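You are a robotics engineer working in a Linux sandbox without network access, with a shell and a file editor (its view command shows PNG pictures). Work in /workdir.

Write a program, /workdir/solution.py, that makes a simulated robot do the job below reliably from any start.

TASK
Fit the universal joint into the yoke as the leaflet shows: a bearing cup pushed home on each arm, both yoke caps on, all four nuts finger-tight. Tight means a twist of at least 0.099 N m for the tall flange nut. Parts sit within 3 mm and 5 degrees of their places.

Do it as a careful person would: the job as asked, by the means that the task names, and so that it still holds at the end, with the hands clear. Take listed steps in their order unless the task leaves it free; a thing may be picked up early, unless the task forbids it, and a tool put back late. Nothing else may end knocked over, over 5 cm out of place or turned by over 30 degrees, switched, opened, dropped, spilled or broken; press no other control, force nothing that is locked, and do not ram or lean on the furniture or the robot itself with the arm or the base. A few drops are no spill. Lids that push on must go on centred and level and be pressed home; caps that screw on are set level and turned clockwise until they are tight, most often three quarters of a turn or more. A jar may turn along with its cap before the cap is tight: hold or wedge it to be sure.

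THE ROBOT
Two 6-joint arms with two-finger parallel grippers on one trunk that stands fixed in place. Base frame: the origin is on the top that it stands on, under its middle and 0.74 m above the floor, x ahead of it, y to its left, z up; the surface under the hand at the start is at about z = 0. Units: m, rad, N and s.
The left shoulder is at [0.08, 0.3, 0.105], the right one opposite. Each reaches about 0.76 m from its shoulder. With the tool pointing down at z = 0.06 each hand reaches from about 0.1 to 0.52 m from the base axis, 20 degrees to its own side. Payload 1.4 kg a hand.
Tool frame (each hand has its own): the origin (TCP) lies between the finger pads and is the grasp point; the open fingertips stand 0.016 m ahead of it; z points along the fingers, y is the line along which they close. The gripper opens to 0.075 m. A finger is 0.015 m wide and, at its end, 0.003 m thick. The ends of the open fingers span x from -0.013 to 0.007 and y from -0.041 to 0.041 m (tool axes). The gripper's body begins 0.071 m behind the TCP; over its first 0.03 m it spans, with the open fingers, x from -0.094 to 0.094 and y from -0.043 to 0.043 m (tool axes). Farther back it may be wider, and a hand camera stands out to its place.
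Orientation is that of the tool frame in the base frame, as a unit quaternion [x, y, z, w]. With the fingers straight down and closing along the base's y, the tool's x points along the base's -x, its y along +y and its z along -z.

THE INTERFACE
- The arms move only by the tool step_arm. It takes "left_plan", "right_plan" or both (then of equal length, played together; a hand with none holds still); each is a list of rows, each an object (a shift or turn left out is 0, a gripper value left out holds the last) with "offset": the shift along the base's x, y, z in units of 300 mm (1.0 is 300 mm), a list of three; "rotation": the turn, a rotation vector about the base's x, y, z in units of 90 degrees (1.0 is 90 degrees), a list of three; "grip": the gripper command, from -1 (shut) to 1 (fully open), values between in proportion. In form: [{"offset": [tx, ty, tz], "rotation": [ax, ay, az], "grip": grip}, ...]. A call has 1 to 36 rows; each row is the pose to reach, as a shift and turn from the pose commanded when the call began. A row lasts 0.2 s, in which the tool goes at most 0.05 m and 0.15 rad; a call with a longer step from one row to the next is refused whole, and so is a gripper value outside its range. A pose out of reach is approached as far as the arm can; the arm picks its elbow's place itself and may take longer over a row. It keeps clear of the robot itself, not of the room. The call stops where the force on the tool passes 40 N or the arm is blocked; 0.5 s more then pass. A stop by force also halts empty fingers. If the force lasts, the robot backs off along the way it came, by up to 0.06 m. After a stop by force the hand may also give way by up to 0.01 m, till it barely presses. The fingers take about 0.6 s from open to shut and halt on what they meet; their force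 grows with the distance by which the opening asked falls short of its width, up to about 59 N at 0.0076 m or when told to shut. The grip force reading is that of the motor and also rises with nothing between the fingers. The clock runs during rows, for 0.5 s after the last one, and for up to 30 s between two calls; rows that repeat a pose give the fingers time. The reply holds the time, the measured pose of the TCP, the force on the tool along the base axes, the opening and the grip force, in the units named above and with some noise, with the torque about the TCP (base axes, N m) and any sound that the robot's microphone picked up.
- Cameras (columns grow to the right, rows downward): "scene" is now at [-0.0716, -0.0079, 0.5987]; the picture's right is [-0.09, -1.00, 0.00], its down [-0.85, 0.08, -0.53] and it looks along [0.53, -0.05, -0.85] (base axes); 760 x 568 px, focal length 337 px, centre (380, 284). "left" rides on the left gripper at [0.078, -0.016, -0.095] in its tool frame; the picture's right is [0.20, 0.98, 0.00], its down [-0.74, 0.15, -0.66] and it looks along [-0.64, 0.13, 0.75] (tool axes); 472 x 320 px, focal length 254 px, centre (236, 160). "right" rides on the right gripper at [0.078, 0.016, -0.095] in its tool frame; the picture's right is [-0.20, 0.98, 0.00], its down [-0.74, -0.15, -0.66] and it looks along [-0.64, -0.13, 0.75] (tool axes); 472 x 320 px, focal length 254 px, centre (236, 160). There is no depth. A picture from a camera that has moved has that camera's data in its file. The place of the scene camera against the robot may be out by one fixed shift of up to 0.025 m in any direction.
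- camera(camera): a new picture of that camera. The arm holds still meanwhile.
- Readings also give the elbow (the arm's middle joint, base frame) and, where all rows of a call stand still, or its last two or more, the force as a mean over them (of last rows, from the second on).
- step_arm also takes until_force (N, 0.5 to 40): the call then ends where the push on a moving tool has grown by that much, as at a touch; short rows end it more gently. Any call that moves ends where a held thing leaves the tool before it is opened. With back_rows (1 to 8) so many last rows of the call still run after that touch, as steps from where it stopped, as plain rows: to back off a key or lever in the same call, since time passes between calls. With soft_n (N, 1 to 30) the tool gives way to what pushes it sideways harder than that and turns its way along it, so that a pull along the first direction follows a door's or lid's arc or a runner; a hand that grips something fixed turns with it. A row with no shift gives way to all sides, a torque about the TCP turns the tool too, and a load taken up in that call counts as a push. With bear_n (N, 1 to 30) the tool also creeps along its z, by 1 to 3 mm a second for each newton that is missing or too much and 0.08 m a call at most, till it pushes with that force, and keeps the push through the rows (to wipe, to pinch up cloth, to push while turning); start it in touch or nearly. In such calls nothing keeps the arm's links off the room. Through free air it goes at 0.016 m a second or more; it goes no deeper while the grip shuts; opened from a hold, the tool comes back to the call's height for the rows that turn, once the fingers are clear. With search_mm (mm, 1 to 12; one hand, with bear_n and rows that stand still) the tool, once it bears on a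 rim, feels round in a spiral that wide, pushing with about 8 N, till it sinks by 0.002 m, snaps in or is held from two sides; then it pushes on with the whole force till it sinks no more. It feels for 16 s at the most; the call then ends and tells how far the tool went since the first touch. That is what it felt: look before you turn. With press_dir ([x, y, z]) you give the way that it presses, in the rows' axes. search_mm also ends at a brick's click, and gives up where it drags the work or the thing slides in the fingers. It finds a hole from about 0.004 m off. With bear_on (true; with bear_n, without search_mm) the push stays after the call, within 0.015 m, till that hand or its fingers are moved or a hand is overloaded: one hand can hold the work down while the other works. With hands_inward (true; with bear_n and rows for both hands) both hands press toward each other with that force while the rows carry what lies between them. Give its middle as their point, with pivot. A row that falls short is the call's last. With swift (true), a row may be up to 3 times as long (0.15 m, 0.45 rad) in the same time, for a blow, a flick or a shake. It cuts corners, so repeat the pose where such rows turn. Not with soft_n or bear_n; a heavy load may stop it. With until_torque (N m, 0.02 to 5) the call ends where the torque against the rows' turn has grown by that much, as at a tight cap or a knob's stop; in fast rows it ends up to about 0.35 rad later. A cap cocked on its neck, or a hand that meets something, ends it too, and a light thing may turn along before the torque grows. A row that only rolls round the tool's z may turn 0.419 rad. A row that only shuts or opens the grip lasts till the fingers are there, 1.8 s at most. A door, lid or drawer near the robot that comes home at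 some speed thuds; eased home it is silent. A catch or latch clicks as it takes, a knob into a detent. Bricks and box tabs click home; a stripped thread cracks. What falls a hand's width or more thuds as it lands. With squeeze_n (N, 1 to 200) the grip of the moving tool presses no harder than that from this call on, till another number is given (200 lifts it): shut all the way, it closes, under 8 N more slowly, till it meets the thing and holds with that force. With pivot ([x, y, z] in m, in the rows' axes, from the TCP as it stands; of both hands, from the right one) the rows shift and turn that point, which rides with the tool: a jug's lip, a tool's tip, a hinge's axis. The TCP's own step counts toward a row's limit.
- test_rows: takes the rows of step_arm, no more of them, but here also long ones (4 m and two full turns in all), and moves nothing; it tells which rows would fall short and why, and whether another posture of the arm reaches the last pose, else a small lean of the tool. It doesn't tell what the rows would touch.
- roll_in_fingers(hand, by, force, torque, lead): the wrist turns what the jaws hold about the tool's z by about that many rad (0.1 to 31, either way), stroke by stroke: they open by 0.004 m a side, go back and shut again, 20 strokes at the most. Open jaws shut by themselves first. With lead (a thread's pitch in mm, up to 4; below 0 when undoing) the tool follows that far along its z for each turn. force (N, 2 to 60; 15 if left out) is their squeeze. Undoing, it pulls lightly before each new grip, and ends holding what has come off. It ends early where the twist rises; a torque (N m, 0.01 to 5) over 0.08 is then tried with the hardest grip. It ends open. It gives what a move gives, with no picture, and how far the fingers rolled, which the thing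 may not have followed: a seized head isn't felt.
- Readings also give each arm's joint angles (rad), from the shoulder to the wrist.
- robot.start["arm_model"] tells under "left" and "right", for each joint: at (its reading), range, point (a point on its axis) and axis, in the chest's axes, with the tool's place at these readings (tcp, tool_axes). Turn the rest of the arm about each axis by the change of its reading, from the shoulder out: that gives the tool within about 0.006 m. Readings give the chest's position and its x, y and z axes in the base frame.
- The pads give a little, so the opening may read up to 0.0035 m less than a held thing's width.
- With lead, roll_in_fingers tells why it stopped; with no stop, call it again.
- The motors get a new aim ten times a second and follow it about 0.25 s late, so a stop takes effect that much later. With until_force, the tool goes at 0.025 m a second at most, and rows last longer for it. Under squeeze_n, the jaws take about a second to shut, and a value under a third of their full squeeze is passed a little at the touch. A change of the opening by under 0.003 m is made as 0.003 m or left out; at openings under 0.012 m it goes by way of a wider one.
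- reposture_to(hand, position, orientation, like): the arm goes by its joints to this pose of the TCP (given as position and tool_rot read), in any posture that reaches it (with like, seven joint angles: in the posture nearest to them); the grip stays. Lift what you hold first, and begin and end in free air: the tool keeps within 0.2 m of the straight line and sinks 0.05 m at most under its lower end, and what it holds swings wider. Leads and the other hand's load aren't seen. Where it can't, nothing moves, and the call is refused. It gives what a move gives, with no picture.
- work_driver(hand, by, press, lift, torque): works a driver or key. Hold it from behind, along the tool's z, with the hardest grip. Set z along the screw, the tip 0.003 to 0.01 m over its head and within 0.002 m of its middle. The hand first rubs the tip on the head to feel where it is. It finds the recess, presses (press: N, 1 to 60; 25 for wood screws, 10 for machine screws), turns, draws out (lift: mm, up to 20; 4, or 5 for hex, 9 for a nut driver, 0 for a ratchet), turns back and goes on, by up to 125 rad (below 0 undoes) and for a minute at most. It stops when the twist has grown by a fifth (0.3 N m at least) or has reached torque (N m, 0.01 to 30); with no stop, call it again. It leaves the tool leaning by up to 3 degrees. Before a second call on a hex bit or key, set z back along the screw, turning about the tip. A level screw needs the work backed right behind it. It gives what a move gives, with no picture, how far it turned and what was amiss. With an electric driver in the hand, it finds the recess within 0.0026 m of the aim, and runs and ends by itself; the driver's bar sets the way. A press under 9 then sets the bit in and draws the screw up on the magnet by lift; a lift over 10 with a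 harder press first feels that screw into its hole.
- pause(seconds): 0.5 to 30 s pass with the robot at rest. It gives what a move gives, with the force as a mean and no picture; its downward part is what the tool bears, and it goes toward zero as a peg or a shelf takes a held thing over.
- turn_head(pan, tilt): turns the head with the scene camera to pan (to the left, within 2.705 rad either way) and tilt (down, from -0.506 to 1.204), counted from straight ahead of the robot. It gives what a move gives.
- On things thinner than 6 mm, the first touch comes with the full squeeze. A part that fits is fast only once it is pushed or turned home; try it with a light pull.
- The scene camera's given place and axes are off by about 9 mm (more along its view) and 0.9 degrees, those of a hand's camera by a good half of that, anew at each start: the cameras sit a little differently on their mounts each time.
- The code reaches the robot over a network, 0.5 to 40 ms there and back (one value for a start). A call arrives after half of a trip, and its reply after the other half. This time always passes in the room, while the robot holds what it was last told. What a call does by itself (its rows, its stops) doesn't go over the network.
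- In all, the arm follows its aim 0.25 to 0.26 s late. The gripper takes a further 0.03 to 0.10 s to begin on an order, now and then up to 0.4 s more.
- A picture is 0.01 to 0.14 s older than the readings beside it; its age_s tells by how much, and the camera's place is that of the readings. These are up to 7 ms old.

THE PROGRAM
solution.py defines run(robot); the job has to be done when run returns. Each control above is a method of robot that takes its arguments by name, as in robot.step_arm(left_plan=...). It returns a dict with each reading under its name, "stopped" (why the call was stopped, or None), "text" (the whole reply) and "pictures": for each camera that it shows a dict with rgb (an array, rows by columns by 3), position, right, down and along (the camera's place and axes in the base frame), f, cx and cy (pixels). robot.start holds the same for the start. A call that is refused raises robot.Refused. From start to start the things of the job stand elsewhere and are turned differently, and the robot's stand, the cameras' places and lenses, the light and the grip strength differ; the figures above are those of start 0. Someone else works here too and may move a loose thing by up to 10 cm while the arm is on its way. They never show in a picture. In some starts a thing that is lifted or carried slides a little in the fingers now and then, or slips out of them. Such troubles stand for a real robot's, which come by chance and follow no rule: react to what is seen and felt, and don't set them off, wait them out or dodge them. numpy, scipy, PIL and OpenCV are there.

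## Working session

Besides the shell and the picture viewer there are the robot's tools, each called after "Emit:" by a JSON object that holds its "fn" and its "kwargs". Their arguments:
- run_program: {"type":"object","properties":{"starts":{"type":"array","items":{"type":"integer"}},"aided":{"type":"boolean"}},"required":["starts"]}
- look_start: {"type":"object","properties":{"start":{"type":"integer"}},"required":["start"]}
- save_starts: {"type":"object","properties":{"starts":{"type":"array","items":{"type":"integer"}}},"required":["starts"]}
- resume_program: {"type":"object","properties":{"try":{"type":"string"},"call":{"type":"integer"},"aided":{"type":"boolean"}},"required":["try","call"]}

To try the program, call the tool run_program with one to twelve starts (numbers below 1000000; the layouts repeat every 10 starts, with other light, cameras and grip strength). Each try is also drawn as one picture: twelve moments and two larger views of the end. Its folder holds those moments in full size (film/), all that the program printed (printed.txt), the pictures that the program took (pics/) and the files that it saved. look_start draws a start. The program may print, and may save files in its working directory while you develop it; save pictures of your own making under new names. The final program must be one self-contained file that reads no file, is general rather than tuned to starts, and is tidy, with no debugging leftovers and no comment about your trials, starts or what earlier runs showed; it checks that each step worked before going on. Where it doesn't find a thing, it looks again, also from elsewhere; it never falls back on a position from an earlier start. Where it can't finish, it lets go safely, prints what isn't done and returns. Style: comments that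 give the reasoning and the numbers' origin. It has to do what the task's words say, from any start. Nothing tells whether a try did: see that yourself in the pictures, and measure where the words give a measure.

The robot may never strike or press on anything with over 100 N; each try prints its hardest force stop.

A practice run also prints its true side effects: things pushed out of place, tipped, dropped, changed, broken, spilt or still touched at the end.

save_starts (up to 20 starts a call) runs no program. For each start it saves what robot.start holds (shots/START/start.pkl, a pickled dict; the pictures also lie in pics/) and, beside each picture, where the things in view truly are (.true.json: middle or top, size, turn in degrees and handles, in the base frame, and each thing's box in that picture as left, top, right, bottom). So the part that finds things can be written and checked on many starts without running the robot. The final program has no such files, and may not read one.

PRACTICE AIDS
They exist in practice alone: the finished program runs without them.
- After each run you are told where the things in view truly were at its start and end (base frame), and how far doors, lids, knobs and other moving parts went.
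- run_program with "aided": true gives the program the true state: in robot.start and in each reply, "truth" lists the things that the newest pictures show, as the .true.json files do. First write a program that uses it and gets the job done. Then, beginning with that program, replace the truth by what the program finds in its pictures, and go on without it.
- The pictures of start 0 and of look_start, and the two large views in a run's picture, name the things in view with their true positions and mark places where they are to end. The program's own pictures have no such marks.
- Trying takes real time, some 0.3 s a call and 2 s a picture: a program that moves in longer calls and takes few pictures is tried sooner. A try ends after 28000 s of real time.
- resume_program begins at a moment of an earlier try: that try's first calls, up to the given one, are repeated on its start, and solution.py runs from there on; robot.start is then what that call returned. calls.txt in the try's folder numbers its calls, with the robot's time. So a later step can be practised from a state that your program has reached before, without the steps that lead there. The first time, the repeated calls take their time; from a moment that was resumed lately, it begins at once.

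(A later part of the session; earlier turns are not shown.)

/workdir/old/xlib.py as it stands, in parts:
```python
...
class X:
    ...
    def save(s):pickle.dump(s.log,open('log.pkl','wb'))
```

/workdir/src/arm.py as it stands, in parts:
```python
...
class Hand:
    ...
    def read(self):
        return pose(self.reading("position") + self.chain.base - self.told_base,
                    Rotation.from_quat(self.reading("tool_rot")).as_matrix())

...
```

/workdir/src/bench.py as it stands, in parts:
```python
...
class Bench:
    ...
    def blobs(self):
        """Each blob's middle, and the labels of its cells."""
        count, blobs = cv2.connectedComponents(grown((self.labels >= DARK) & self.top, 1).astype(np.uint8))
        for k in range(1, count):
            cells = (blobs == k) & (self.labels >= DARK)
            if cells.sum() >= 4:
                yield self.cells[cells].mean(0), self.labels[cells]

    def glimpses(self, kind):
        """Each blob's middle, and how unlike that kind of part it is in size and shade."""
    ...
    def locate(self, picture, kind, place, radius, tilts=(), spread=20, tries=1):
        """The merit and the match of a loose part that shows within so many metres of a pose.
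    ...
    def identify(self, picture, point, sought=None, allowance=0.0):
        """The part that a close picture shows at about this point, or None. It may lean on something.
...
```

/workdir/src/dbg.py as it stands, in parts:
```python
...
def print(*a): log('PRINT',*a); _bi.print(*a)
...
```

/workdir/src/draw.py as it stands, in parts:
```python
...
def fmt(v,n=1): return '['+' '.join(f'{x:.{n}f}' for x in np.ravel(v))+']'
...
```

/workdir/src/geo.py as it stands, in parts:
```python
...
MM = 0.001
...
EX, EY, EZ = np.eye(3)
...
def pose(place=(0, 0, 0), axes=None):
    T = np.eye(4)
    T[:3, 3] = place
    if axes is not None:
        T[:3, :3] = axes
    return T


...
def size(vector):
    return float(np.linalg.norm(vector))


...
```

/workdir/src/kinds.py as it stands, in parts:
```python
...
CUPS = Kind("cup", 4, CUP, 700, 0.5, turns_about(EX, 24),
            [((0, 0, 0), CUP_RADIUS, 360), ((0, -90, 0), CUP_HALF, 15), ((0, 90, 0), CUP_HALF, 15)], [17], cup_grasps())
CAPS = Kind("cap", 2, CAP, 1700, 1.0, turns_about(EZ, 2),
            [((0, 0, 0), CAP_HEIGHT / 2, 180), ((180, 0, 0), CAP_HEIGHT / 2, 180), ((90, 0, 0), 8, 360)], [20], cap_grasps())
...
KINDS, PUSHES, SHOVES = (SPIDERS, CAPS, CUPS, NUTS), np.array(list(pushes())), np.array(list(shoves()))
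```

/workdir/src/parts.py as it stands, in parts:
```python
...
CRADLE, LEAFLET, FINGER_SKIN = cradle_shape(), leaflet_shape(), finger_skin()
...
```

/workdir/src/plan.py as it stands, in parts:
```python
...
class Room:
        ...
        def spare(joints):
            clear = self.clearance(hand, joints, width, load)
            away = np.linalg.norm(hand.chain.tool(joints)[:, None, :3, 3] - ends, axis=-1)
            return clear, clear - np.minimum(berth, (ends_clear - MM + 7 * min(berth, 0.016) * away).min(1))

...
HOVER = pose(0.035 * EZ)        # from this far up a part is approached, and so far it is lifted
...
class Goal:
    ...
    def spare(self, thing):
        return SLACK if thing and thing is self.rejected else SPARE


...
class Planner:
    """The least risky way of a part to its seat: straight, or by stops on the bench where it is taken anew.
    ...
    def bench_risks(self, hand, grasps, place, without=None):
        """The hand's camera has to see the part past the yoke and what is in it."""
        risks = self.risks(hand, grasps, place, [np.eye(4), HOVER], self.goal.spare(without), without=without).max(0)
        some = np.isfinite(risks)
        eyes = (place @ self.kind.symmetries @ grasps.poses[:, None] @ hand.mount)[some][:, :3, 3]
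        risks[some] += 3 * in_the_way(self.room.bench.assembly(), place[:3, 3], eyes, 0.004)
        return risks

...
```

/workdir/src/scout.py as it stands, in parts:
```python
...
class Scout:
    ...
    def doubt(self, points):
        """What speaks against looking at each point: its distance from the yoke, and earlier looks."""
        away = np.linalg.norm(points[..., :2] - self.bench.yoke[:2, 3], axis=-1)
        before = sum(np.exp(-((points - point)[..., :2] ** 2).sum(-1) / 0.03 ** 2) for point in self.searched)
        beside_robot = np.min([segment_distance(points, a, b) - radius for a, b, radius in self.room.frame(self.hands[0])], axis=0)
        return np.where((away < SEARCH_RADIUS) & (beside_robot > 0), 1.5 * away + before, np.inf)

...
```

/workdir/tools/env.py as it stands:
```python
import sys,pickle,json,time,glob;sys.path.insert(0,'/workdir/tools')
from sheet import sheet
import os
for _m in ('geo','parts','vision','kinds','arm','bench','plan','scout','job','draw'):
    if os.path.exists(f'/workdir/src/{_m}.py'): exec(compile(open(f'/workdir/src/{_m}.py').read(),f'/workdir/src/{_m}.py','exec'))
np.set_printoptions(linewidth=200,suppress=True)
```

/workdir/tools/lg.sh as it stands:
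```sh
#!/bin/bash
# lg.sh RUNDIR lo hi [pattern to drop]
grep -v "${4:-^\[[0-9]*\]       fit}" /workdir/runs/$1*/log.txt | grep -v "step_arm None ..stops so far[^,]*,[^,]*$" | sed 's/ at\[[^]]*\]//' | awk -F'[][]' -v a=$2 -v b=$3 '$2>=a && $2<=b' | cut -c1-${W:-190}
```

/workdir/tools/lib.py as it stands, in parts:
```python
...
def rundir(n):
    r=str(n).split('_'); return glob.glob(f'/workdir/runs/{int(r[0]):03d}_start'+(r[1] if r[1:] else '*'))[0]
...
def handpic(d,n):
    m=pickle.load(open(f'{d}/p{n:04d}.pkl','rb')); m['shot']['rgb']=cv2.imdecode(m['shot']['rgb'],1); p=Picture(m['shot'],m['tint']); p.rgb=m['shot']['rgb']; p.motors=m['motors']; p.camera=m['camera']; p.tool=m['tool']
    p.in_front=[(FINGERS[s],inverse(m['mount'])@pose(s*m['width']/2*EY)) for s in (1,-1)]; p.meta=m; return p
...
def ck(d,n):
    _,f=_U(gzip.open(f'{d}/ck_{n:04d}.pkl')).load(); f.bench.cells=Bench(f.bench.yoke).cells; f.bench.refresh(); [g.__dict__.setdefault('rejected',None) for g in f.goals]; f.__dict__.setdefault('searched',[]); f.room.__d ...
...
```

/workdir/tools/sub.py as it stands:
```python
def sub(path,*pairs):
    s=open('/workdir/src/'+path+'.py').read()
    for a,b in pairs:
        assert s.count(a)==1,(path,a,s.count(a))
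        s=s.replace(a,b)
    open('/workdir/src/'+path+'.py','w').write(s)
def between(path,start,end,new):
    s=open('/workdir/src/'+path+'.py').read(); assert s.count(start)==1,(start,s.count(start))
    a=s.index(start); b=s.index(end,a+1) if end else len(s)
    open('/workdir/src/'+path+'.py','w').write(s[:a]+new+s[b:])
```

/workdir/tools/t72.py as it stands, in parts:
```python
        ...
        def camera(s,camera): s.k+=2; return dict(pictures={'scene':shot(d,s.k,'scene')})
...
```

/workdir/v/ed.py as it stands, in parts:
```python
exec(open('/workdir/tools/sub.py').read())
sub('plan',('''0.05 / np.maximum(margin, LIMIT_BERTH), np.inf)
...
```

View /workdir/v/a.png

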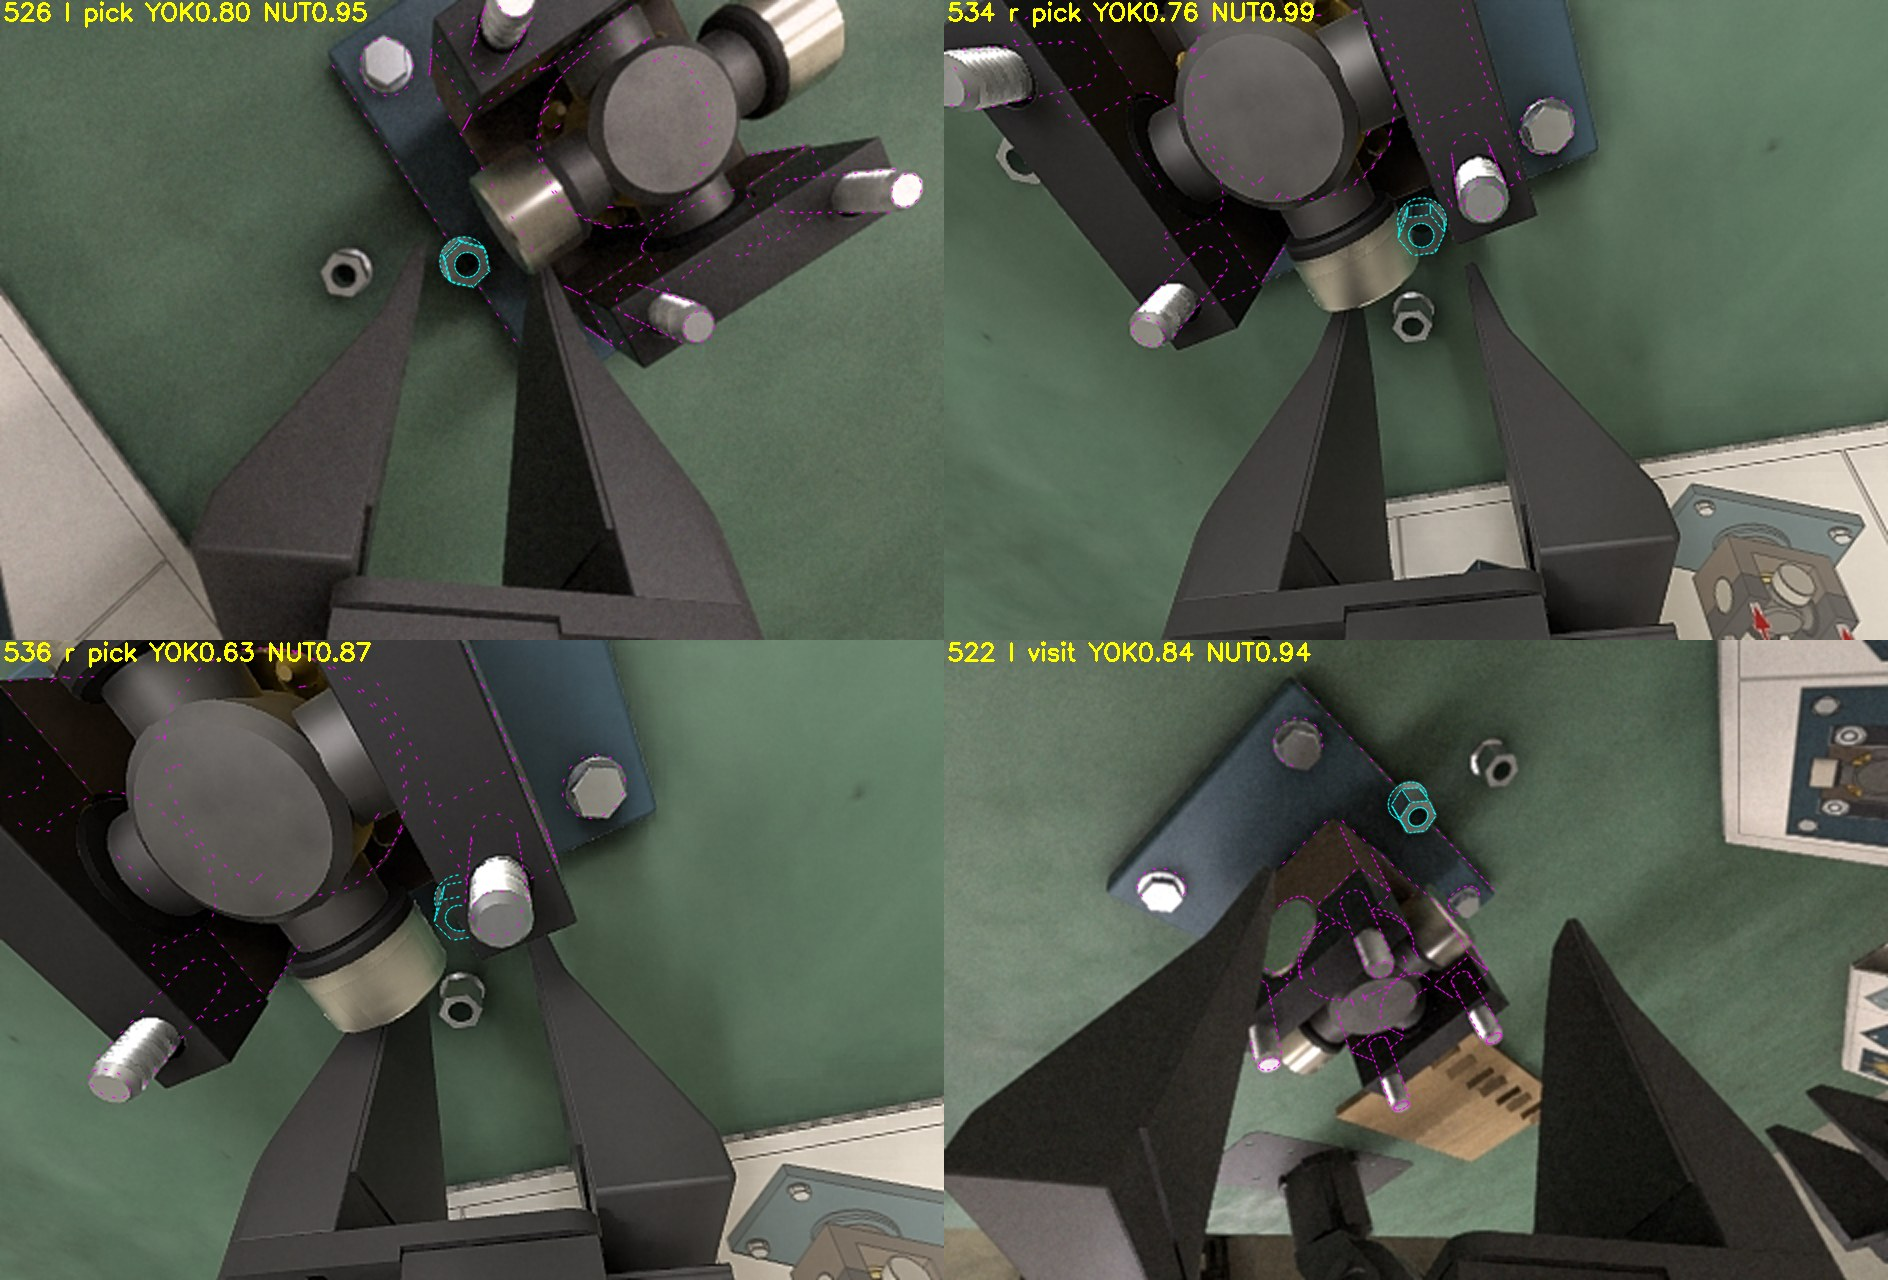

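```bash
cd /workdir && W=200 tools/lg.sh 044_start39 534 560 | cut -c1-200 | grep -v "glide\|travel" | head -36; echo; W=200 tools/lg.sh 044_start48 52 100 xxx| cut -c1-170 | grep -v "glide\|open_to" | head -70
```

```text
[535]       through 0.16 score 0.34 along 0.07
[535]    measure -> [324.8 -131.6 66.3 0.0 0.0 -179.5] (0.1s) off seat[-0.0 0.2 0.0] truth [-0 -0 -0] y90.0 t90
[535] > achieve the first cap t=974.1 real=1578
[535] > pick t=974.1 real=1578
[535]    find cap [291.8 -131.0 0.0] -> cap[99.0 -221.3 8.0 69.1 69.6 69.6] truth [100 411 2] y135.0 t0 (0.0s) 
[535]    pick cap[99.0 -221.3 8.0 69.1 69.6 69.6] truth [100 411 2] y135.0 t0 -> Choice(inf right w=0.016 short=None grasp[0.0 0.0 18.3 0.0 180.0 0.0])
[535]    shove cap[99.0 -221.3 8.0 69.1 69.6 69.6] truth [100 411 2] y135.0 t0 Choice(inf right w=0.016 short=None grasp[0.0 0.0 18.3 0.0 180.0 0.0]) -> Choice(inf right w=0.016 short=None grasp[0.0 0
[535] > inspect [99.0 -221.3 8.0] cap t=974.1 real=1582
[535] > visit [99.0 -221.3 8.0] t=974.1 real=1582
[535] > park t=974.1 real=1582
[538]    identify  [99.0 -221.3 8.0] 1.0000 -> cap[98.8 -221.2 8.0 69.0 69.7 69.7] truth [100 411 2] y135.0 t0 (2.8s) 
[538] < inspect 
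[538] PRINT Working on the first cap: there is no way to take the cap.
[538] > pick t=990.6 real=1599
[538]    find cap [291.8 -131.0 0.0] -> cap[98.8 -221.2 8.0 69.0 69.7 69.7] truth [100 411 2] y135.0 t0 (0.0s) 
[538]    pick cap[98.8 -221.2 8.0 69.0 69.7 69.7] truth [100 411 2] y135.0 t0 -> Choice(inf right w=0.016 short=None grasp[0.0 0.0 18.3 0.0 180.0 0.0])
[538]    shove cap[98.8 -221.2 8.0 69.0 69.7 69.7] truth [100 411 2] y135.0 t0 Choice(inf right w=0.016 short=None grasp[0.0 0.0 18.3 0.0 180.0 0.0]) -> Choice(inf right w=0.016 short=None grasp[0.0 0
[538] > inspect [98.8 -221.2 8.0] cap t=990.6 real=1602
[538] > visit [98.8 -221.2 8.0] t=990.6 real=1602
[540]    identify  [98.8 -221.2 8.0] 1.0000 ->  (2.6s) 
[540] < inspect 
[540] PRINT Working on the first cap: there is no way to take the cap.
[540] > pick t=1002.7 real=1613
[540]    find cap [291.8 -131.0 0.0] -> cap[424.0 69.0 9.5 0.0 0.0 41.0] truth [2 -4 1] y40.0 t0 (0.0s) 
[540]    pick cap[424.0 69.0 9.5 0.0 0.0 41.0] truth [2 -4 1] y40.0 t0 -> Choice(1.1 right w=0.016 short=None grasp[-26.6 0.0 13.6 0.0 160.0 0.0])
[540] > park t=1002.7 real=1613
[542]    open_to 0.0300 ->  (0.0s) w=29.6 g=0.0 F=[0.5, 0.0, 0.4] M=[0.01, -0.02, 0.01]
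[544] > confirm  cap[424.0 69.0 9.5 0.0 0.0 41.0] truth [2 -4 1] y40.0 t0 t=1018.8 real=1625
[544]    identify  [424.0 69.0 9.5] -> cap[425.4 67.9 9.5 0.0 0.0 41.2] truth [0 -3 1] y40.0 t0 (2.3s) 
[544]       locate merit 1.66
[544]    relocate -> [425.3 67.9 6.4 -0.1 -0.2 41.2] (0.1s) truth [0 -3 4] y40.0 t0
[546]       locate merit 1.65
[546]    relocate -> [424.5 68.6 6.8 -0.3 0.1 41.4] (0.2s) truth [1 -4 3] y40.0 t0
[548]       locate merit 1.66
[548]    relocate -> [424.3 68.1 7.0 -0.2 0.2 41.4] (0.3s) truth [1 -3 3] y40.0 t0
[550]       locate merit 1.62

[54]    travel ->  (0.3s) left miss[-0.5 -0.6 0.3 -0.5 -0.1 -0.1] q=[-62 5 103 37 -10 16] w=74.9 g=0.2 F=[-0.6, 3.2, -2.2] M=[-0.08, 0.03, 0.0]
[55]       fit YOKE 0.86 n292 [0.1 -0.7 -0.3 -0.1 0.5 -0.2]
[55]       fit YOKE 0.85 n292 [0.1 -0.7 -0.3 -0.1 0.5 -0.2]
[55]       fit SPIDER 0.82 n231 [-0.2 0.0 0.5 0.3 -0.0 0.2]
[55]       fit SPIDER 0.82 n229 [0.7 -0.3 -0.7 0.5 -0.0 0.3]
[55]       fit SPIDER 0.83 n231 [0.7 -0.4 -2.2 0.5 -0.0 0.3]
[55]       through 0.45 score 0.26 along 0.55
[55]    measure -> [282.1 -18.6 66.8 0.4 0.4 -88.8] (0.2s) off seat[-1.3 -1.0 0.8] truth [1 -1 -1] y90.0 t0
[55] > achieve the cup of the first saddle t=96.9 real=123
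[55] > pick t=96.9 real=127
[55] > inspect [277.0 -187.9 8.0] cup 1.0000 t=96.9 real=127
[55] > visit [277.0 -187.9 8.0] t=96.9 real=127
[56]    travel ->  (0.1s) left miss[0.9 2.9 0.5 0.7 0.4 -0.9] q=[-61 45 59 52 -2 -57] w=74.9 g=0.1 F=[-2.9, 5.2, -0.2] M=[0.06, -0.01, -0.03]
[57]       fit YOKE 0.85 n65 [1.5 0.1 0.4 -0.0 0.0 0.0]
[57]       fit YOKE 0.78 n66 [3.0 1.3 -1.0 -0.3 0.1 -0.1]
[57]    identify  [289.9 -182.1 8.0] 1.0000 ->  (3.2s) 
[57] < inspect 
[57] > inspect [120.0 -23.3 8.0] cup 0.9950 t=102.6 real=140
[57] > visit [120.0 -23.3 8.0] t=102.6 real=140
[58]    travel ->  (0.1s) left miss[0.9 -0.6 -2.4 -0.2 -0.6 0.2] q=[-69 21 93 65 -0 -69] w=74.9 g=0.0 F=[1.5, -3.0, -0.6] M=[0.03, 0.02, -0.03]
[59]       fit YOKE 0.85 n274 [-1.1 -1.1 -0.7 -0.3 0.7 -0.2]
[59]       fit YOKE 0.85 n274 [-1.1 -1.1 -0.7 -0.3 0.7 -0.2]
[59]    identify  [123.1 -18.8 8.0] 0.9950 -> nut[121.8 -20.3 6.5 0.0 0.0 44.8] truth [0 2 0] y134.0 t0 (2.8s) 
[59] < inspect 
[59] > rescan [283.2 -19.9 0.0] t=109.3 real=152
[61] > inspect [189.5 -51.7 8.0] cup 0.9900 t=114.1 real=156
[61] > visit [189.5 -51.7 8.0] t=114.1 real=156
[62]    travel ->  (0.1s) left miss[-1.5 -1.4 1.5 -0.3 0.7 0.3] q=[-69 27 84 64 -13 -69] w=74.9 g=0.1 F=[-1.0, 5.1, -0.9] M=[-0.04, 0.01, 0.01]
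[63]       fit YOKE 0.85 n296 [0.9 0.1 0.2 -0.1 0.3 -0.1]
[63]       fit YOKE 0.86 n296 [0.9 0.1 0.2 -0.1 0.4 -0.1]
[63]    identify  [194.5 -47.2 8.0] 0.9900 -> nut[191.3 -48.9 6.5 0.0 0.0 36.2] truth [-0 1 0] y-54.0 t0 (2.6s) 
[63] < inspect 
[63] > inspect [335.0 -266.6 8.0] cup 0.9850 t=116.0 real=164
[63] > visit [335.0 -266.6 8.0] t=116.0 real=164
[64]    travel ->  (0.1s) left miss[0.4 2.9 0.2 0.7 -0.6 0.1] q=[-59 34 75 32 6 -81] w=74.9 g=0.1 F=[-3.3, 5.5, -0.8] M=[0.03, 0.01, 0.01]
[65]       fit YOKE 0.88 n28 [0.1 -1.4 0.5 0.1 0.1 -0.2]
[65]       fit YOKE 0.88 n28 [0.1 -1.4 0.4 0.1 0.1 -0.1]
[65]    identify  [343.3 -269.9 8.0] 0.9850 -> cup[326.6 -266.2 21.3 0.0 0.0 -0.9] truth [-3 1 1] y-90.0 t90 (2.8s) 
[65] < inspect 
[65]    find cup [283.2 -19.9 0.0] -> cup[326.6 -266.2 21.3 0.0 0.0 -0.9] truth [-3 1 1] y-90.0 t90 (14.7s) 
[65]    pick cup[326.6 -266.2 21.3 0.0 0.0 -0.9] truth [-3 1 1] y-90.0 t90 -> Choice(4.6 right w=0.027 short=None grasp[-13.7 0.0 10.8 0.0 130.0 0.0])
[65] > calibrate right t=122.4 real=189
[65] > park t=122.4 real=190
[66]    travel ->  (0.2s) left miss[1.0 -3.7 -0.1 -0.6 -0.0 0.7] q=[1 25 72 80 0 -4] w=74.9 g=0.2 F=[-3.8, -0.2, -1.8] M=[-0.03, -0.02, 0.01]
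[67]    travel ->  (0.1s) right miss[-1.1 -0.4 -1.7 -0.3 0.9 -0.4] q=[15 -2 111 61 -41 -6] w=74.9 g=0.1 F=[3.5, 1.0, 1.4] M=[-0.08, 0.05, -0.01]
[69]    travel ->  (0.1s) right miss[-0.2 -0.5 -0.0 -0.1 0.5 0.6] q=[88 -13 116 66 38 -16] w=74.9 g=0.1 F=[-1.9, 2.2, 2.3] M=[0.0, 0.05, -0.01]
[71]    travel ->  (0.1s) right miss[0.4 -1.8 4.3 0.3 -1.3 0.5] q=[49 -26 121 54 -5 -10] w=74.9 g=0.2 F=[1.1, 0.4, 0.4] M=[-0.07, -0.01, 0.02]
[73]    travel ->  (0.1s) right miss[-0.3 2.6 1.6 0.8 0.5 -0.3] q=[71 -44 142 42 15 -49] w=74.9 g=0.1 F=[1.2, 1.1, 1.6] M=[0.05, 0.05, 0.01]
[75]    travel ->  (0.3s) right miss[-0.4 -2.2 -0.1 -0.3 -0.2 0.5] q=[24 -31 133 48 -30 27] w=74.9 g=0.0 F=[0.1, -0.3, 2.0] M=[-0.04, 0.01, 0.0]
[77]    travel ->  (0.2s) right miss[-0.2 1.8 -0.2 0.9 0.2 -0.0] q=[76 12 87 84 29 96] w=74.9 g=0.1 F=[-0.9, -2.7, 0.2] M=[0.03, 0.1, 0.07]
[79]    travel ->  (0.1s) right miss[1.6 -1.2 -0.1 -0.1 -0.8 -0.4] q=[69 -28 117 64 15 25] w=74.9 g=0.1 F=[-0.5, 2.0, 1.9] M=[-0.07, 0.01, -0.05]
[80] PRINT Working on the cup of the first saddle: the right hand gets no clear sight of the yoke.
[80] > pick t=167.1 real=250
[80]    find cup [283.2 -19.9 0.0] -> cup[326.6 -266.2 21.3 0.0 0.0 -0.9] truth [-3 1 1] y-90.0 t90 (0.0s) 
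[80]    pick cup[326.6 -266.2 21.3 0.0 0.0 -0.9] truth [-3 1 1] y-90.0 t90 -> Choice(4.7 right w=0.027 short=None grasp[-13.7 0.0 10.8 0.0 130.0 0.0])
[80] > calibrate right t=167.1 real=259
[81]    travel ->  (0.1s) right miss[-1.0 -0.2 0.2 -0.1 -0.4 0.4] q=[23 -30 132 47 -31 26] w=74.9 g=0.1 F=[3.0, 0.5, 2.0] M=[-0.02, -0.02, -0.01]
[83]    travel ->  (0.1s) right miss[-0.2 1.2 -1.4 0.6 1.2 -0.8] q=[87 -13 116 66 38 -15] w=74.9 g=0.1 F=[0.2, -2.0, -1.7] M=[0.05, 0.05, 0.03]
[85]    travel ->  (0.1s) right miss[0.9 -1.8 0.4 -1.4 -0.9 0.6] q=[62 -22 119 56 12 18] w=74.9 g=0.0 F=[-1.1, -1.7, -2.6] M=[-0.04, -0.04, 0.01]
[87]    travel ->  (0.1s) right miss[0.6 1.4 0.9 -0.7 0.4 -0.3] q=[28 6 93 82 -30 -91] w=74.9 g=0.1 F=[-3.3, -0.2, -1.8] M=[-0.04, -0.04, -0.05]
[90]    travel ->  (0.1s) right miss[-1.3 -0.2 0.3 -0.1 -0.3 0.3] q=[75 12 86 85 30 96] w=74.9 g=0.1 F=[-0.1, -3.0, -3.5] M=[0.08, 0.05, 0.02]
[92]    travel ->  (0.2s) right miss[2.2 -0.9 -0.3 0.0 -0.5 -1.2] q=[84 -51 140 52 33 83] w=74.9 g=0.0 F=[0.1, -1.1, 2.1] M=[-0.05, 0.0, -0.05]
[93] < calibrate errors [0.3 -0.2 0.2 2.2 0.4 -2.9 -0.0 1.1 2.2 1.6 -0.0 0.0] base [20.6 23.9 0.0] true [8.2 25.1 0.0] mount [8.0 -2.0 -3.9 0.4 0.1 -0.0] 0.95
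[93] > pick t=204.1 real=305
[93]    find cup [283.2 -19.9 0.0] -> cup[326.6 -266.2 21.3 0.0 0.0 -0.9] truth [-3 1 1] y-90.0 t90 (0.0s) 
[93]    pick cup[326.6 -266.2 21.3 0.0 0.0 -0.9] truth [-3 1 1] y-90.0 t90 -> Choice(3.9 right w=0.027 short=None grasp[-13.7 0.0 10.8 0.0 130.0 0.0])
[95]    travel ->  (0.2s) right miss[-0.3 1.0 2.0 0.4 -0.1 0.1] q=[5 -47 157 20 4 4] w=40.9 g=0.1 F=[-0.4, -0.5, 0.7] M=[0.02, -0.02, 0.04]
[96]       fit YOKE 0.00 n0 [0.0 0.0 0.0 0.0 0.0 0.0]
[96] > confirm  cup[326.6 -266.2 21.3 0.0 0.0 -0.9] truth [-3 1 1] y-90.0 t90 t=214.0 real=313
[96]    identify  [326.6 -266.2 21.3] -> cup[324.7 -268.6 21.3 0.0 0.0 -0.5] truth [-2 4 1] y-90.0 t90 (2.7s) 
```

```bash
cd /workdir && for a in "044_start30 60 72" "044_start34 66 78" "044_start43 170 182"; do W=200 tools/lg.sh $a | cut -c1-200 | grep " pick \|open_to\|relocate\|PRINT\|glide" | tail -9; echo; done
```

```text
[66]    relocate -> [362.2 -305.4 19.8 0.1 -0.2 54.7] (0.3s) truth [1 2 2] y-36.0 t90
[67]    glide ->  (0.0s) miss[-0.6 -0.7 0.2 -0.1 0.1 -0.2] w=40.6 g=0.0 F=[-0.3, 0.4, 1.0] M=[-0.03, 0.05, -0.04]
[68]    relocate -> [361.8 -305.4 20.0 0.2 -0.4 55.1] (0.2s) truth [2 2 2] y-36.0 t90
[69]    open_to 0 ->  (0.0s) w=27.1 g=27.7 F=[3.1, -0.5, -0.5] M=[0.0, 0.1, 0.0]
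[70]    open_to 0.0410 ->  (0.0s) w=41.3 g=0.1 F=[1.1, 0.1, -0.5] M=[-0.01, -0.03, 0.01]
[71]    glide ->  (0.0s) miss[1.5 0.0 -1.5 -0.3 -0.1 -0.2] w=41.3 g=0.0 F=[0.3, 0.9, -2.1] M=[-0.07, 0.0, -0.08]
[71] PRINT Working on the cup of the first saddle: the fingers did not close on the cup as they should.
[71] > pick t=145.7 real=233
[72]    open_to 0.0750 ->  (0.0s) w=75.0 g=0.0 F=[-2.8, 2.5, -0.6] M=[-0.07, 0.02, -0.03]

[72]    glide ->  (0.0s) miss[-0.3 0.4 -0.4 0.0 0.1 -0.3] w=41.1 g=0.1 F=[0.5, 1.7, 1.7] M=[0.03, 0.04, -0.05]
[73]    relocate -> [275.2 -249.1 20.0 -0.0 -0.0 0.5] (0.2s) truth [-4 3 2] y-90.0 t90
[74]    glide ->  (0.0s) miss[0.3 0.2 0.2 -0.0 0.1 0.1] w=41.1 g=0.0 F=[-0.2, 0.1, 1.9] M=[-0.01, 0.05, -0.06]
[75]    relocate -> [275.1 -249.2 20.3 -0.0 -0.1 0.1] (0.2s) truth [-3 3 2] y-90.0 t90
[76]    open_to 0 ->  (0.0s) w=27.3 g=25.7 F=[-3.4, 0.1, 1.5] M=[0.01, 0.0, -0.03]
[77]    open_to 0.0410 ->  (0.0s) w=41.4 g=0.1 F=[1.9, 0.8, 0.3] M=[-0.03, 0.02, -0.01]
[78]    glide ->  (0.0s) miss[1.4 0.7 -0.1 0.2 -0.2 0.8] w=41.4 g=0.1 F=[0.1, -0.6, -2.4] M=[0.02, -0.02, 0.07]
[78] PRINT Working on the cup of the first saddle: the fingers did not close on the cup as they should.
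[78] > pick t=165.8 real=256

[176]    glide ->  (0.0s) miss[0.4 -0.2 -0.8 -0.2 0.3 -0.0] w=39.9 g=0.0 F=[-2.8, 0.1, -0.1] M=[-0.03, -0.02, 0.05]
[177]    relocate -> [365.5 -324.3 20.3 0.1 -0.3 43.4] (0.2s) truth [3 8 2] y-46.0 t90
[178]    glide ->  (0.0s) miss[0.5 -0.9 -0.7 -0.0 0.1 -0.2] w=39.9 g=0.0 F=[-1.4, 1.7, -0.2] M=[-0.09, 0.0, -0.08]
[179]    relocate -> [365.4 -324.3 20.3 0.2 -0.4 43.4] (0.2s) truth [3 8 2] y-46.0 t90
[180]    open_to 0 ->  (0.0s) w=27.4 g=27.0 F=[0.3, -0.6, 0.5] M=[0.01, 0.05, 0.05]
[181]    open_to 0.0410 ->  (0.0s) w=41.0 g=0.2 F=[2.9, -0.9, -0.4] M=[0.02, -0.01, 0.03]
[182]    glide ->  (0.0s) miss[0.1 -0.0 -3.0 -0.1 0.1 -0.5] w=41.0 g=0.1 F=[1.4, 0.5, -1.8] M=[-0.03, -0.04, -0.04]
[182] PRINT Working on the cup of the second saddle: the fingers did not close on the cup as they should.
[182] > pick t=390.6 real=590
```

```bash
cd /workdir && python3 - <<'E'
exec(open('/workdir/tools/sub.py').read())
sub('plan',('''        """The hand's camera has to see the part past the yoke and what is in it."""
        risks = self.risks(hand, grasps, place, [np.eye(4), HOVER], self.goal.spare(without), without=without).max(0)
''','''        """The yoke and what is in it may overhang the fingers' way down, and hide the part from the hand's camera."""
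        heights = np.linspace(0, HOVER[2, 3], 4 if size((place - self.seat)[:2, 3]) < 0.12 else 2)
        risks = self.risks(hand, grasps, place, [pose(z * EZ) for z in heights], self.goal.spare(without), without=without).max(0)
'''))
E
cat > tools/t82.py <<'E'
exec(open('/workdir/tools/lib.py').read())
d=rundir('44_39'); f=ck(d,535); pic=handpic(d,538)
th=f.bench.identify(pic,np.array([99,-221,8])*MM); print(th and (th.kind.name,f.bench.locate(pic,th.kind,th.place,0.003)[0]))
print(len(FINGER_SKIN), len(CUPS.grasps.poses))
# seat options for the saddle cups with the denser skin
for r in ('44_30','44_31','44_42','44_33','44_34','44_35','44_47','44_48','44_39','43_26'):
    d=rundir(r); cks=sorted(int(x[-8:-4]) for x in glob.glob(d+'/ck_*.pkl'))
    for c in cks[1:3]:
        f=ck(d,c); g=next(g for g in f.goals if not g.done); f.goal=g
        if g.kind is not CUPS: continue
        p=Planner(f.room,g,f.seat); out=[]
        for h in f.hands:
            k=np.argsort(p.direct[h])[:4]; out.append(h.side[0]+f' n{np.isfinite(p.direct[h]).sum()} '+' '.join(f'{p.direct[h][i]:.1f}@{math.degrees(math.atan2(CUPS.grasps.poses[i][0,2],-CUPS.grasps.poses[i][2,2])):.0f}' for i in k))
        print(r,g.name[-14:],' | '.join(out))
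E
python3 tools/t82.py; cat tools/x.sh
```

```text
None
123 412
#!/bin/bash
# x.sh [until] [checkpoint] -> development build ; x.sh final -> clean build
cd /workdir; M="src/geo.py src/parts.py src/vision.py src/kinds.py src/arm.py src/bench.py src/plan.py src/scout.py src/job.py"
if [ "$1" = final ]; then tools/mk.sh $M; exit; fi
echo -e "\nUNTIL=${1:-99};RESUME='${2:+/workdir/$2}'" > v/cfg.py
tools/mk.sh $M src/draw.py v/cfg.py src/dbg.py $3
```

```bash
cd /workdir && ls runs/044_start30/ck_* | head -5; cat > tools/t82.py <<'E'
exec(open('/workdir/tools/lib.py').read())
for r in ('44_30','44_31','44_42','44_33','44_34','44_39','43_26'):
    d=rundir(r); cks=sorted(int(x[-8:-4]) for x in glob.glob(d+'/ck_*.pkl')); seen=set()
    for c in cks:
        f=ck(d,c); g=next((g for g in f.goals if not g.done),None); f.goal=g
        if g is None or g.kind is CAPS: break
        if g.kind is not CUPS or g.name in seen or not all(h.calibrated for h in f.hands) and 0: continue
        seen.add(g.name); p=Planner(f.room,g,f.seat); out=[]
        for h in f.hands:
            k=np.argsort(p.direct[h])[:4]; out.append(h.side[0]+f' n{np.isfinite(p.direct[h]).sum()} '+' '.join(f'{p.direct[h][i]:.1f}@{math.degrees(math.atan2(CUPS.grasps.poses[i][0,2],-CUPS.grasps.poses[i][2,2])):.0f}' for i in k))
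        print(r,g.name[-14:],' | '.join(out))
E
python3 tools/t82.py
```

```text
runs/044_start30/ck_0006.pkl
runs/044_start30/ck_0031.pkl
runs/044_start30/ck_0049.pkl
runs/044_start30/ck_0053.pkl
runs/044_start30/ck_0071.pkl
44_30 e first saddle r n13 2.0@180 2.0@30 3.0@160 3.2@170 | l n0 inf@0 inf@10 inf@20 inf@30
44_30  second saddle r n12 1.6@180 2.1@170 2.5@-170 2.9@160 | l n15 1.9@30 2.1@50 2.2@50 2.2@40
44_30 first free arm r n33 0.7@180 0.7@180 0.7@180 0.7@180 | l n125 1.1@30 1.1@30 1.1@30 1.1@30
44_30 econd free arm r n15 1.0@10 1.0@10 1.0@10 1.0@10 | l n18 1.5@-160 1.7@-160 1.7@-160 1.9@-170
44_31 e first saddle r n10 3.8@160 4.7@130 5.0@130 5.0@130 | l n0 inf@0 inf@10 inf@20 inf@30
44_31  second saddle r n18 1.4@180 1.8@170 1.9@-170 2.8@160 | l n12 1.4@30 1.7@40 1.8@40 2.0@40
44_31 first free arm r n33 0.7@180 0.7@180 0.7@180 0.7@180 | l n141 0.7@30 0.7@30 0.7@30 0.7@30
44_31 econd free arm r n24 0.9@20 0.9@20 1.0@20 1.0@20 | l n17 1.1@-160 1.2@-160 1.3@-160 1.5@-170
44_42 e first saddle r n22 2.1@30 2.3@40 2.3@50 2.3@50 | l n0 inf@0 inf@10 inf@20 inf@30
44_42  second saddle r n5 1.6@180 2.4@170 2.7@-170 3.7@160 | l n17 1.5@30 1.7@50 1.8@60 1.8@50
44_42 first free arm r n46 0.7@180 0.7@180 0.7@180 0.7@180 | l n38 1.1@-160 1.3@-160 1.3@180 1.3@-160
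44_42 econd free arm r n128 0.6@30 0.6@30 0.6@30 0.6@30 | l n150 0.6@30 0.6@30 0.6@30 0.6@30
44_33 e first saddle r n8 1.9@180 3.0@160 3.1@170 4.9@130 | l n0 inf@0 inf@10 inf@20 inf@30
44_33  second saddle r n22 1.4@180 1.8@170 1.8@-170 1.9@30 | l n20 1.8@30 2.0@50 2.1@60 2.1@60
44_33 first free arm r n43 0.7@180 0.7@180 0.7@180 0.7@180 | l n122 1.3@30 1.3@30 1.3@30 1.3@30
44_33 econd free arm r n5 2.0@0 2.5@-10 2.6@0 2.6@-10 | l n0 inf@0 inf@10 inf@20 inf@30
44_34 e first saddle r n33 1.9@30 2.2@50 2.2@50 2.2@60 | l n2 2.3@180 3.0@-170 inf@0 inf@10
44_34  second saddle r n5 1.5@180 1.9@-170 2.6@170 4.3@160 | l n20 1.4@30 1.7@50 1.7@60 1.7@40
44_34 first free arm r n33 0.7@180 0.7@180 0.7@180 0.8@180 | l n35 0.8@-170 0.8@-170 0.8@-170 0.8@180
44_34 econd free arm r n141 0.6@30 0.6@30 0.6@30 0.6@30 | l n150 0.6@30 0.6@30 0.6@30 0.6@30
44_39 e first saddle r n29 1.6@30 1.8@180 1.9@50 1.9@50 | l n0 inf@0 inf@10 inf@20 inf@30
44_39  second saddle r n7 1.5@180 1.9@-170 2.0@170 3.5@160 | l n20 1.4@30 1.6@50 1.7@60 1.7@40
44_39 first free arm r n40 0.7@180 0.8@180 0.8@180 0.8@180 | l n24 1.5@-170 1.5@-170 1.5@-170 1.6@-170
44_39 econd free arm r n136 0.6@30 0.6@30 0.6@30 0.6@30 | l n136 0.7@30 0.7@30 0.7@30 0.7@30
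43_26 e first saddle r n24 2.1@30 2.2@180 2.3@40 2.5@40 | l n0 inf@0 inf@10 inf@20 inf@30
43_26  second saddle r n6 1.6@180 2.2@170 2.8@-170 3.0@160 | l n17 1.5@30 1.7@50 1.8@50 1.8@60
43_26 first free arm r n46 0.6@180 0.7@180 0.7@180 0.7@180 | l n19 2.1@180 2.1@180 2.1@180 2.1@180
43_26 econd free arm r n101 0.6@30 0.6@30 0.6@30 0.6@30 | l n67 1.5@30 1.5@30 1.5@180 1.5@30
```

```bash
cd /workdir && sed -n 60,154p src/dbg.py | grep -n "UNTIL" ; tools/x.sh 5 runs/044_start30/ck_0270.pkl
```

```text
88:    if f.goals.index(g)>=UNTIL: raise Trouble('enough')
```

Emit:
{"fn": "resume_program", "kwargs": {"try": "044_start30", "call": 270, "aided": true}}

```text
start 30: the program ran to its end; ended at 861 s after 115 calls; force stops 0; side effects: none; picture: runs/045_start30/film.png
truly, at the start (base frame, m): new joint spider middle [0.285, 0.007, 0.012], turned 167.0 degrees; bearing cup middle [0.314, -0.264, 0.022], turned -36.0 degrees; bearing cup middle [0.36, -0.296, 0.022], turned -36.0 degrees; bearing cup middle [0.405, -0.329, 0.022], turned -36.0 degrees; bearing cup middle [0.45, -0.362, 0.022], turned -36.0 degrees; yoke cap middle [0.217, 0.09, 0.01], turned -96.0 degrees; yoke cap middle [0.175, 0.16, 0.01], turned 166.0 degrees; tall flange nut middle [0.385, -0.044, 0.007], turned 90.0 degrees; tall flange nut middle [0.409, -0.232, 0.007], turned 94.0 degrees; tall flange nut middle [0.159, -0.143, 0.007], turned 134.0 degrees; tall flange nut middle [0.328, -0.377, 0.015], turned 149.0 degrees; joint parts board middle [0.364, -0.339, 0.008], turned -36.0 degrees; scrap tray middle [0.555, -0.449, 0.015], turned -45.0 degrees; universal joint leaflet middle [0.463, 0.071, 0.133], turned -46.0 degrees; new float middle [0.619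, -0.569, 0.01], turned -45.0 degrees
truly, at the end (base frame, m): new joint spider middle [0.226, -0.119, 0.066], turned 135.0 degrees; bearing cup middle [0.203, -0.096, 0.066], turned -135.0 degrees; bearing cup middle [0.25, -0.144, 0.066], turned 45.0 degrees; bearing cup middle [0.249, -0.096, 0.066], turned 135.0 degrees; bearing cup middle [0.203, -0.142, 0.066], turned -45.0 degrees; yoke cap middle [0.217, 0.09, 0.01], turned -96.0 degrees; yoke cap middle [0.175, 0.16, 0.01], turned 166.0 degrees; tall flange nut middle [0.385, -0.044, 0.007], turned 90.0 degrees; tall flange nut middle [0.409, -0.232, 0.007], turned 94.0 degrees; tall flange nut middle [0.126, -0.185, 0.007], turned 136.0 degrees; tall flange nut middle [0.329, -0.378, 0.015], turned 149.0 degrees; joint parts board middle [0.366, -0.34, 0.008], turned -36.0 degrees; scrap tray middle [0.555, -0.449, 0.015], turned -45.0 degrees; new float middle [0.619, -0.569, 0.01], turned -45.0 degrees; brown float middle [0.682, -0.506, 0.01], turned -45.0 degrees; universal joint leaflet middle [0.463, 0.071, 0.133], turned -46.0 degrees
Stopped: enough.
Not done: the first cap, the second cap, the first nut, the second nut, the third nut, the fourth nut.
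```

```bash
cd /workdir && grep "identify\|PRINT\|> inspect\|find " runs/045_start30/log.txt | cut -c1-170 | head -50; cat tools/t64.py | head -12
```

```text
[270] > inspect [282.5 64.9 8.0] cup 0.0000 t=517.2 real=417
[272]    identify  [282.5 64.9 8.0] cup 0.0000 ->  (3.0s) 
[272]    identify  [160.5 154.3 17.5] -> cap[176.2 155.6 9.5 0.0 0.0 166.7] truth [2 -3 1] y166.0 t0 (2.6s) 
[272] > inspect [92.0 -216.0 8.0] cup 0.0050 t=521.9 real=429
[274]    identify  [92.0 -216.0 8.0] cup 0.0050 ->  (3.3s) 
[274]    identify  [242.0 -345.3 17.5] ->  (2.4s) 
[276] > inspect [219.1 -78.1 8.0] cup 0.0100 t=546.0 real=451
[278]    identify  [227.2 -85.0 8.0] cup 0.0100 ->  (0.9s) 
[278]    identify  [44.0 -63.4 17.5] ->  (1.6s) 
[278] > inspect [276.2 -277.2 8.0] cup 0.0150 t=551.6 real=461
[280]    identify  [284.0 -277.5 8.0] cup 0.0150 ->  (3.5s) 
[280]    identify  [334.9 -385.5 17.5] ->  (2.1s) 
[280] > inspect [108.0 -312.0 8.0] cup 0.0200 t=562.6 real=476
[280] > inspect [410.8 316.6 8.0] cup 0.0250 t=562.6 real=476
[282] > inspect [44.0 -216.0 8.0] cup 0.0300 t=572.4 real=481
[284]    identify  [44.0 -216.0 8.0] cup 0.0300 ->  (3.3s) 
[284]    identify  [-151.1 -229.2 17.5] ->  (2.3s) 
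[284] > inspect [157.6 -102.4 8.0] cup 0.0350 t=578.1 real=494
[286]    identify  [157.6 -102.4 8.0] cup 0.0350 ->  (1.4s) 
[286]    identify  [140.9 -20.1 17.5] ->  (1.9s) 
[286] > inspect [213.4 81.3 8.0] cup 0.0400 t=591.9 real=508
[288]    identify  [216.3 91.4 8.0] cup 0.0400 -> cap[218.3 85.9 9.5 0.0 0.0 84.5] truth [2 -4 1] y-96.0 t0 (3.0s) 
[288]    identify  [296.2 283.0 17.5] ->  (2.1s) 
[288] > inspect [28.0 -280.0 8.0] cup 0.0450 t=601.0 real=522
[303]    identify  [28.0 -280.0 8.0] cup 0.0450 ->  (3.5s) 
[303]    identify  [77.9 -177.1 17.5] ->  (2.0s) 
[305] > inspect [302.1 -118.7 8.0] cup 0.0500 t=655.9 real=568
[307]    identify  [306.0 -128.0 8.0] cup 0.0500 ->  (2.9s) 
[307]    identify  [388.7 -107.0 17.5] ->  (1.8s) 
[307] > inspect [329.1 -270.8 8.0] cup 0.0550 t=660.1 real=579
[309]    identify  [301.4 -260.8 8.0] cup 0.0550 ->  (3.5s) 
[309]    identify  [332.8 -254.2 17.5] ->  (3.3s) 
[309] > inspect [301.4 -260.8 8.0] cup 0.0600 t=670.7 real=595
[312]    identify  [301.4 -260.8 8.0] cup 0.0600 ->  (3.5s) 
[312]    identify  [3.2 -293.5 17.5] ->  (3.1s) 
[312] > inspect [364.0 -280.0 8.0] cup 0.0650 t=689.1 real=615
[314]    identify  [361.5 -276.9 8.0] cup 0.0650 ->  (3.5s) 
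[314]    identify  [337.4 -260.7 17.5] ->  (3.4s) 
[316] > inspect [223.2 -105.3 8.0] cup 0.0700 t=711.6 real=639
[318]    identify  [226.7 -102.6 8.0] cup 0.0700 ->  (0.4s) 
[318]    identify  [294.7 -248.8 17.5] ->  (2.3s) 
[318] > inspect [389.3 -313.4 8.0] cup 0.0750 t=715.4 real=647
[320]    identify  [387.5 -302.1 8.0] cup 0.0750 ->  (3.3s) 
[320]    identify  [316.0 -358.6 17.5] ->  (1.9s) 
[320] > inspect [226.7 -102.6 8.0] cup 0.0800 t=723.5 real=661
[323]    identify  [197.4 -97.7 8.0] cup 0.0800 ->  (2.0s) 
[323]    identify  [302.9 -168.2 17.5] ->  (1.9s) 
[323] > inspect [344.4 -247.4 8.0] cup 0.0850 t=738.3 real=676
[326]    identify  [329.0 -277.0 8.0] cup 0.0850 ->  (3.1s) 
[326]    identify  [458.1 -372.9 17.5] -> cup[455.0 -369.2 21.3 0.0 0.0 54.9] truth [2 -2 1] y-36.0 t90 (3.1s) 
exec(open('/workdir/tools/lib.py').read())
d=rundir(sys.argv[1]); last=None
for p in sorted(glob.glob(d+'/p0*.pkl')+glob.glob(d+'/p1*.pkl')):
    m=pickle.load(open(p,'rb'))
    for t in m['truth'] or []:
        if sys.argv[2] in t['name']:
            v=(tuple(t['centre']),t['yaw'])
            if v!=last: print(p[-8:-4],m['side'],t)
            last=v; seen=p[-8:-4]
    if last and 'seen' in dir() and len(sys.argv)>3 and seen==p[-8:-4]: print(seen,end=' ')
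```

```bash
cd /workdir && python3 tools/t64.py 45_30 nut | awk '/0\.1[0-9]*, -0\.1/' | cut -c1-160 | head; ls runs/045_start30/m* | head -3; cat > tools/t83.py <<'E'
exec(open('/workdir/tools/lib.py').read())
d=rundir(sys.argv[1]); f=ck(d,int(sys.argv[2])); kind={k.name:k for k in KINDS}[sys.argv[3]]
for c,m,p,l in sorted([(m+f.doubt(p),m,fmt(p/MM,0),l) for (p,m),(_,l) in zip(f.bench.glimpses(kind),f.bench.blobs())],key=lambda x:x[0])[:25]: print(f'{c:.2f} {m:.2f}',p,len(l),np.bincount(l,minlength=7)[4:])
col=np.array([(60,60,60),(60,140,80),(200,160,100),(60,80,200),(0,0,0),(255,255,255),(255,0,255)],np.uint8)[f.bench.labels]
im=col[100:290,100:400][::-1,::-1]; Image.fromarray(cv2.resize(im,None,fx=4,fy=4,interpolation=0)).save('v/a.png')
E
python3 tools/t83.py 44_30 270 cup
```

```text
0272 right {'name': 'tall flange nut', 'centre': [0.126, -0.185, 0.007], 'size': [0.016, 0.016, 0.013], 'yaw': 136.0, 'tilt': 90, 'foot_top_z': [-0.003, 0.018]}
0274 right {'name': 'tall flange nut', 'centre': [0.126, -0.185, 0.007], 'size': [0.016, 0.016, 0.013], 'yaw': 136.0, 'tilt': 90, 'foot_top_z': [-0.003, 0.018]}
0284 right {'name': 'tall flange nut', 'centre': [0.126, -0.185, 0.007], 'size': [0.016, 0.016, 0.013], 'yaw': 136.0, 'tilt': 90, 'foot_top_z': [-0.003, 0.018]}
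0286 right {'name': 'tall flange nut', 'centre': [0.126, -0.185, 0.007], 'size': [0.016, 0.016, 0.013], 'yaw': 136.0, 'tilt': 90, 'foot_top_z': [-0.003, 0.018]}
0288 right {'name': 'tall flange nut', 'centre': [0.126, -0.185, 0.007], 'size': [0.016, 0.016, 0.013], 'yaw': 136.0, 'tilt': 90, 'foot_top_z': [-0.003, 0.018]}
0291 left {'name': 'tall flange nut', 'centre': [0.126, -0.185, 0.007], 'size': [0.016, 0.016, 0.013], 'yaw': 136.0, 'tilt': 90, 'foot_top_z': [-0.003, 0.018]}
0293 left {'name': 'tall flange nut', 'centre': [0.126, -0.185, 0.007], 'size': [0.016, 0.016, 0.013], 'yaw': 136.0, 'tilt': 90, 'foot_top_z': [-0.003, 0.018]}
0295 left {'name': 'tall flange nut', 'centre': [0.126, -0.185, 0.007], 'size': [0.016, 0.016, 0.013], 'yaw': 136.0, 'tilt': 90, 'foot_top_z': [-0.003, 0.018]}
0297 left {'name': 'tall flange nut', 'centre': [0.126, -0.185, 0.007], 'size': [0.016, 0.016, 0.013], 'yaw': 136.0, 'tilt': 90, 'foot_top_z': [-0.003, 0.018]}
0299 left {'name': 'tall flange nut', 'centre': [0.126, -0.185, 0.007], 'size': [0.016, 0.016, 0.013], 'yaw': 136.0, 'tilt': 90, 'foot_top_z': [-0.003, 0.018]}
runs/045_start30/m0272.png
runs/045_start30/m0274.png
runs/045_start30/m0278.png
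1.79 1.48 [283 65 8] 192 [115  77   0]
2.26 1.53 [413 321 8] 45 [45  0  0]
2.49 2.18 [213 81 8] 86 [86  0  0]
2.60 1.93 [448 -333 8] 10 [ 0  0 10]
2.73 0.83 [382 -306 8] 19 [ 0 10  9]
2.79 1.74 [248 -104 8] 12 [ 0  0 12]
3.24 2.81 [201 156 8] 162 [162   0   0]
3.45 2.39 [249 -320 8] 4 [2 2 0]
3.48 2.39 [396 -35 8] 4 [0 4 0]
3.55 3.33 [146 -107 8] 7 [7 0 0]
4.02 2.84 [329 -276 8] 4 [0 0 4]
inf 1.83 [829 -234 8] 7 [0 7 0]
inf 1.48 [850 -214 8] 10 [ 0 10  0]
```

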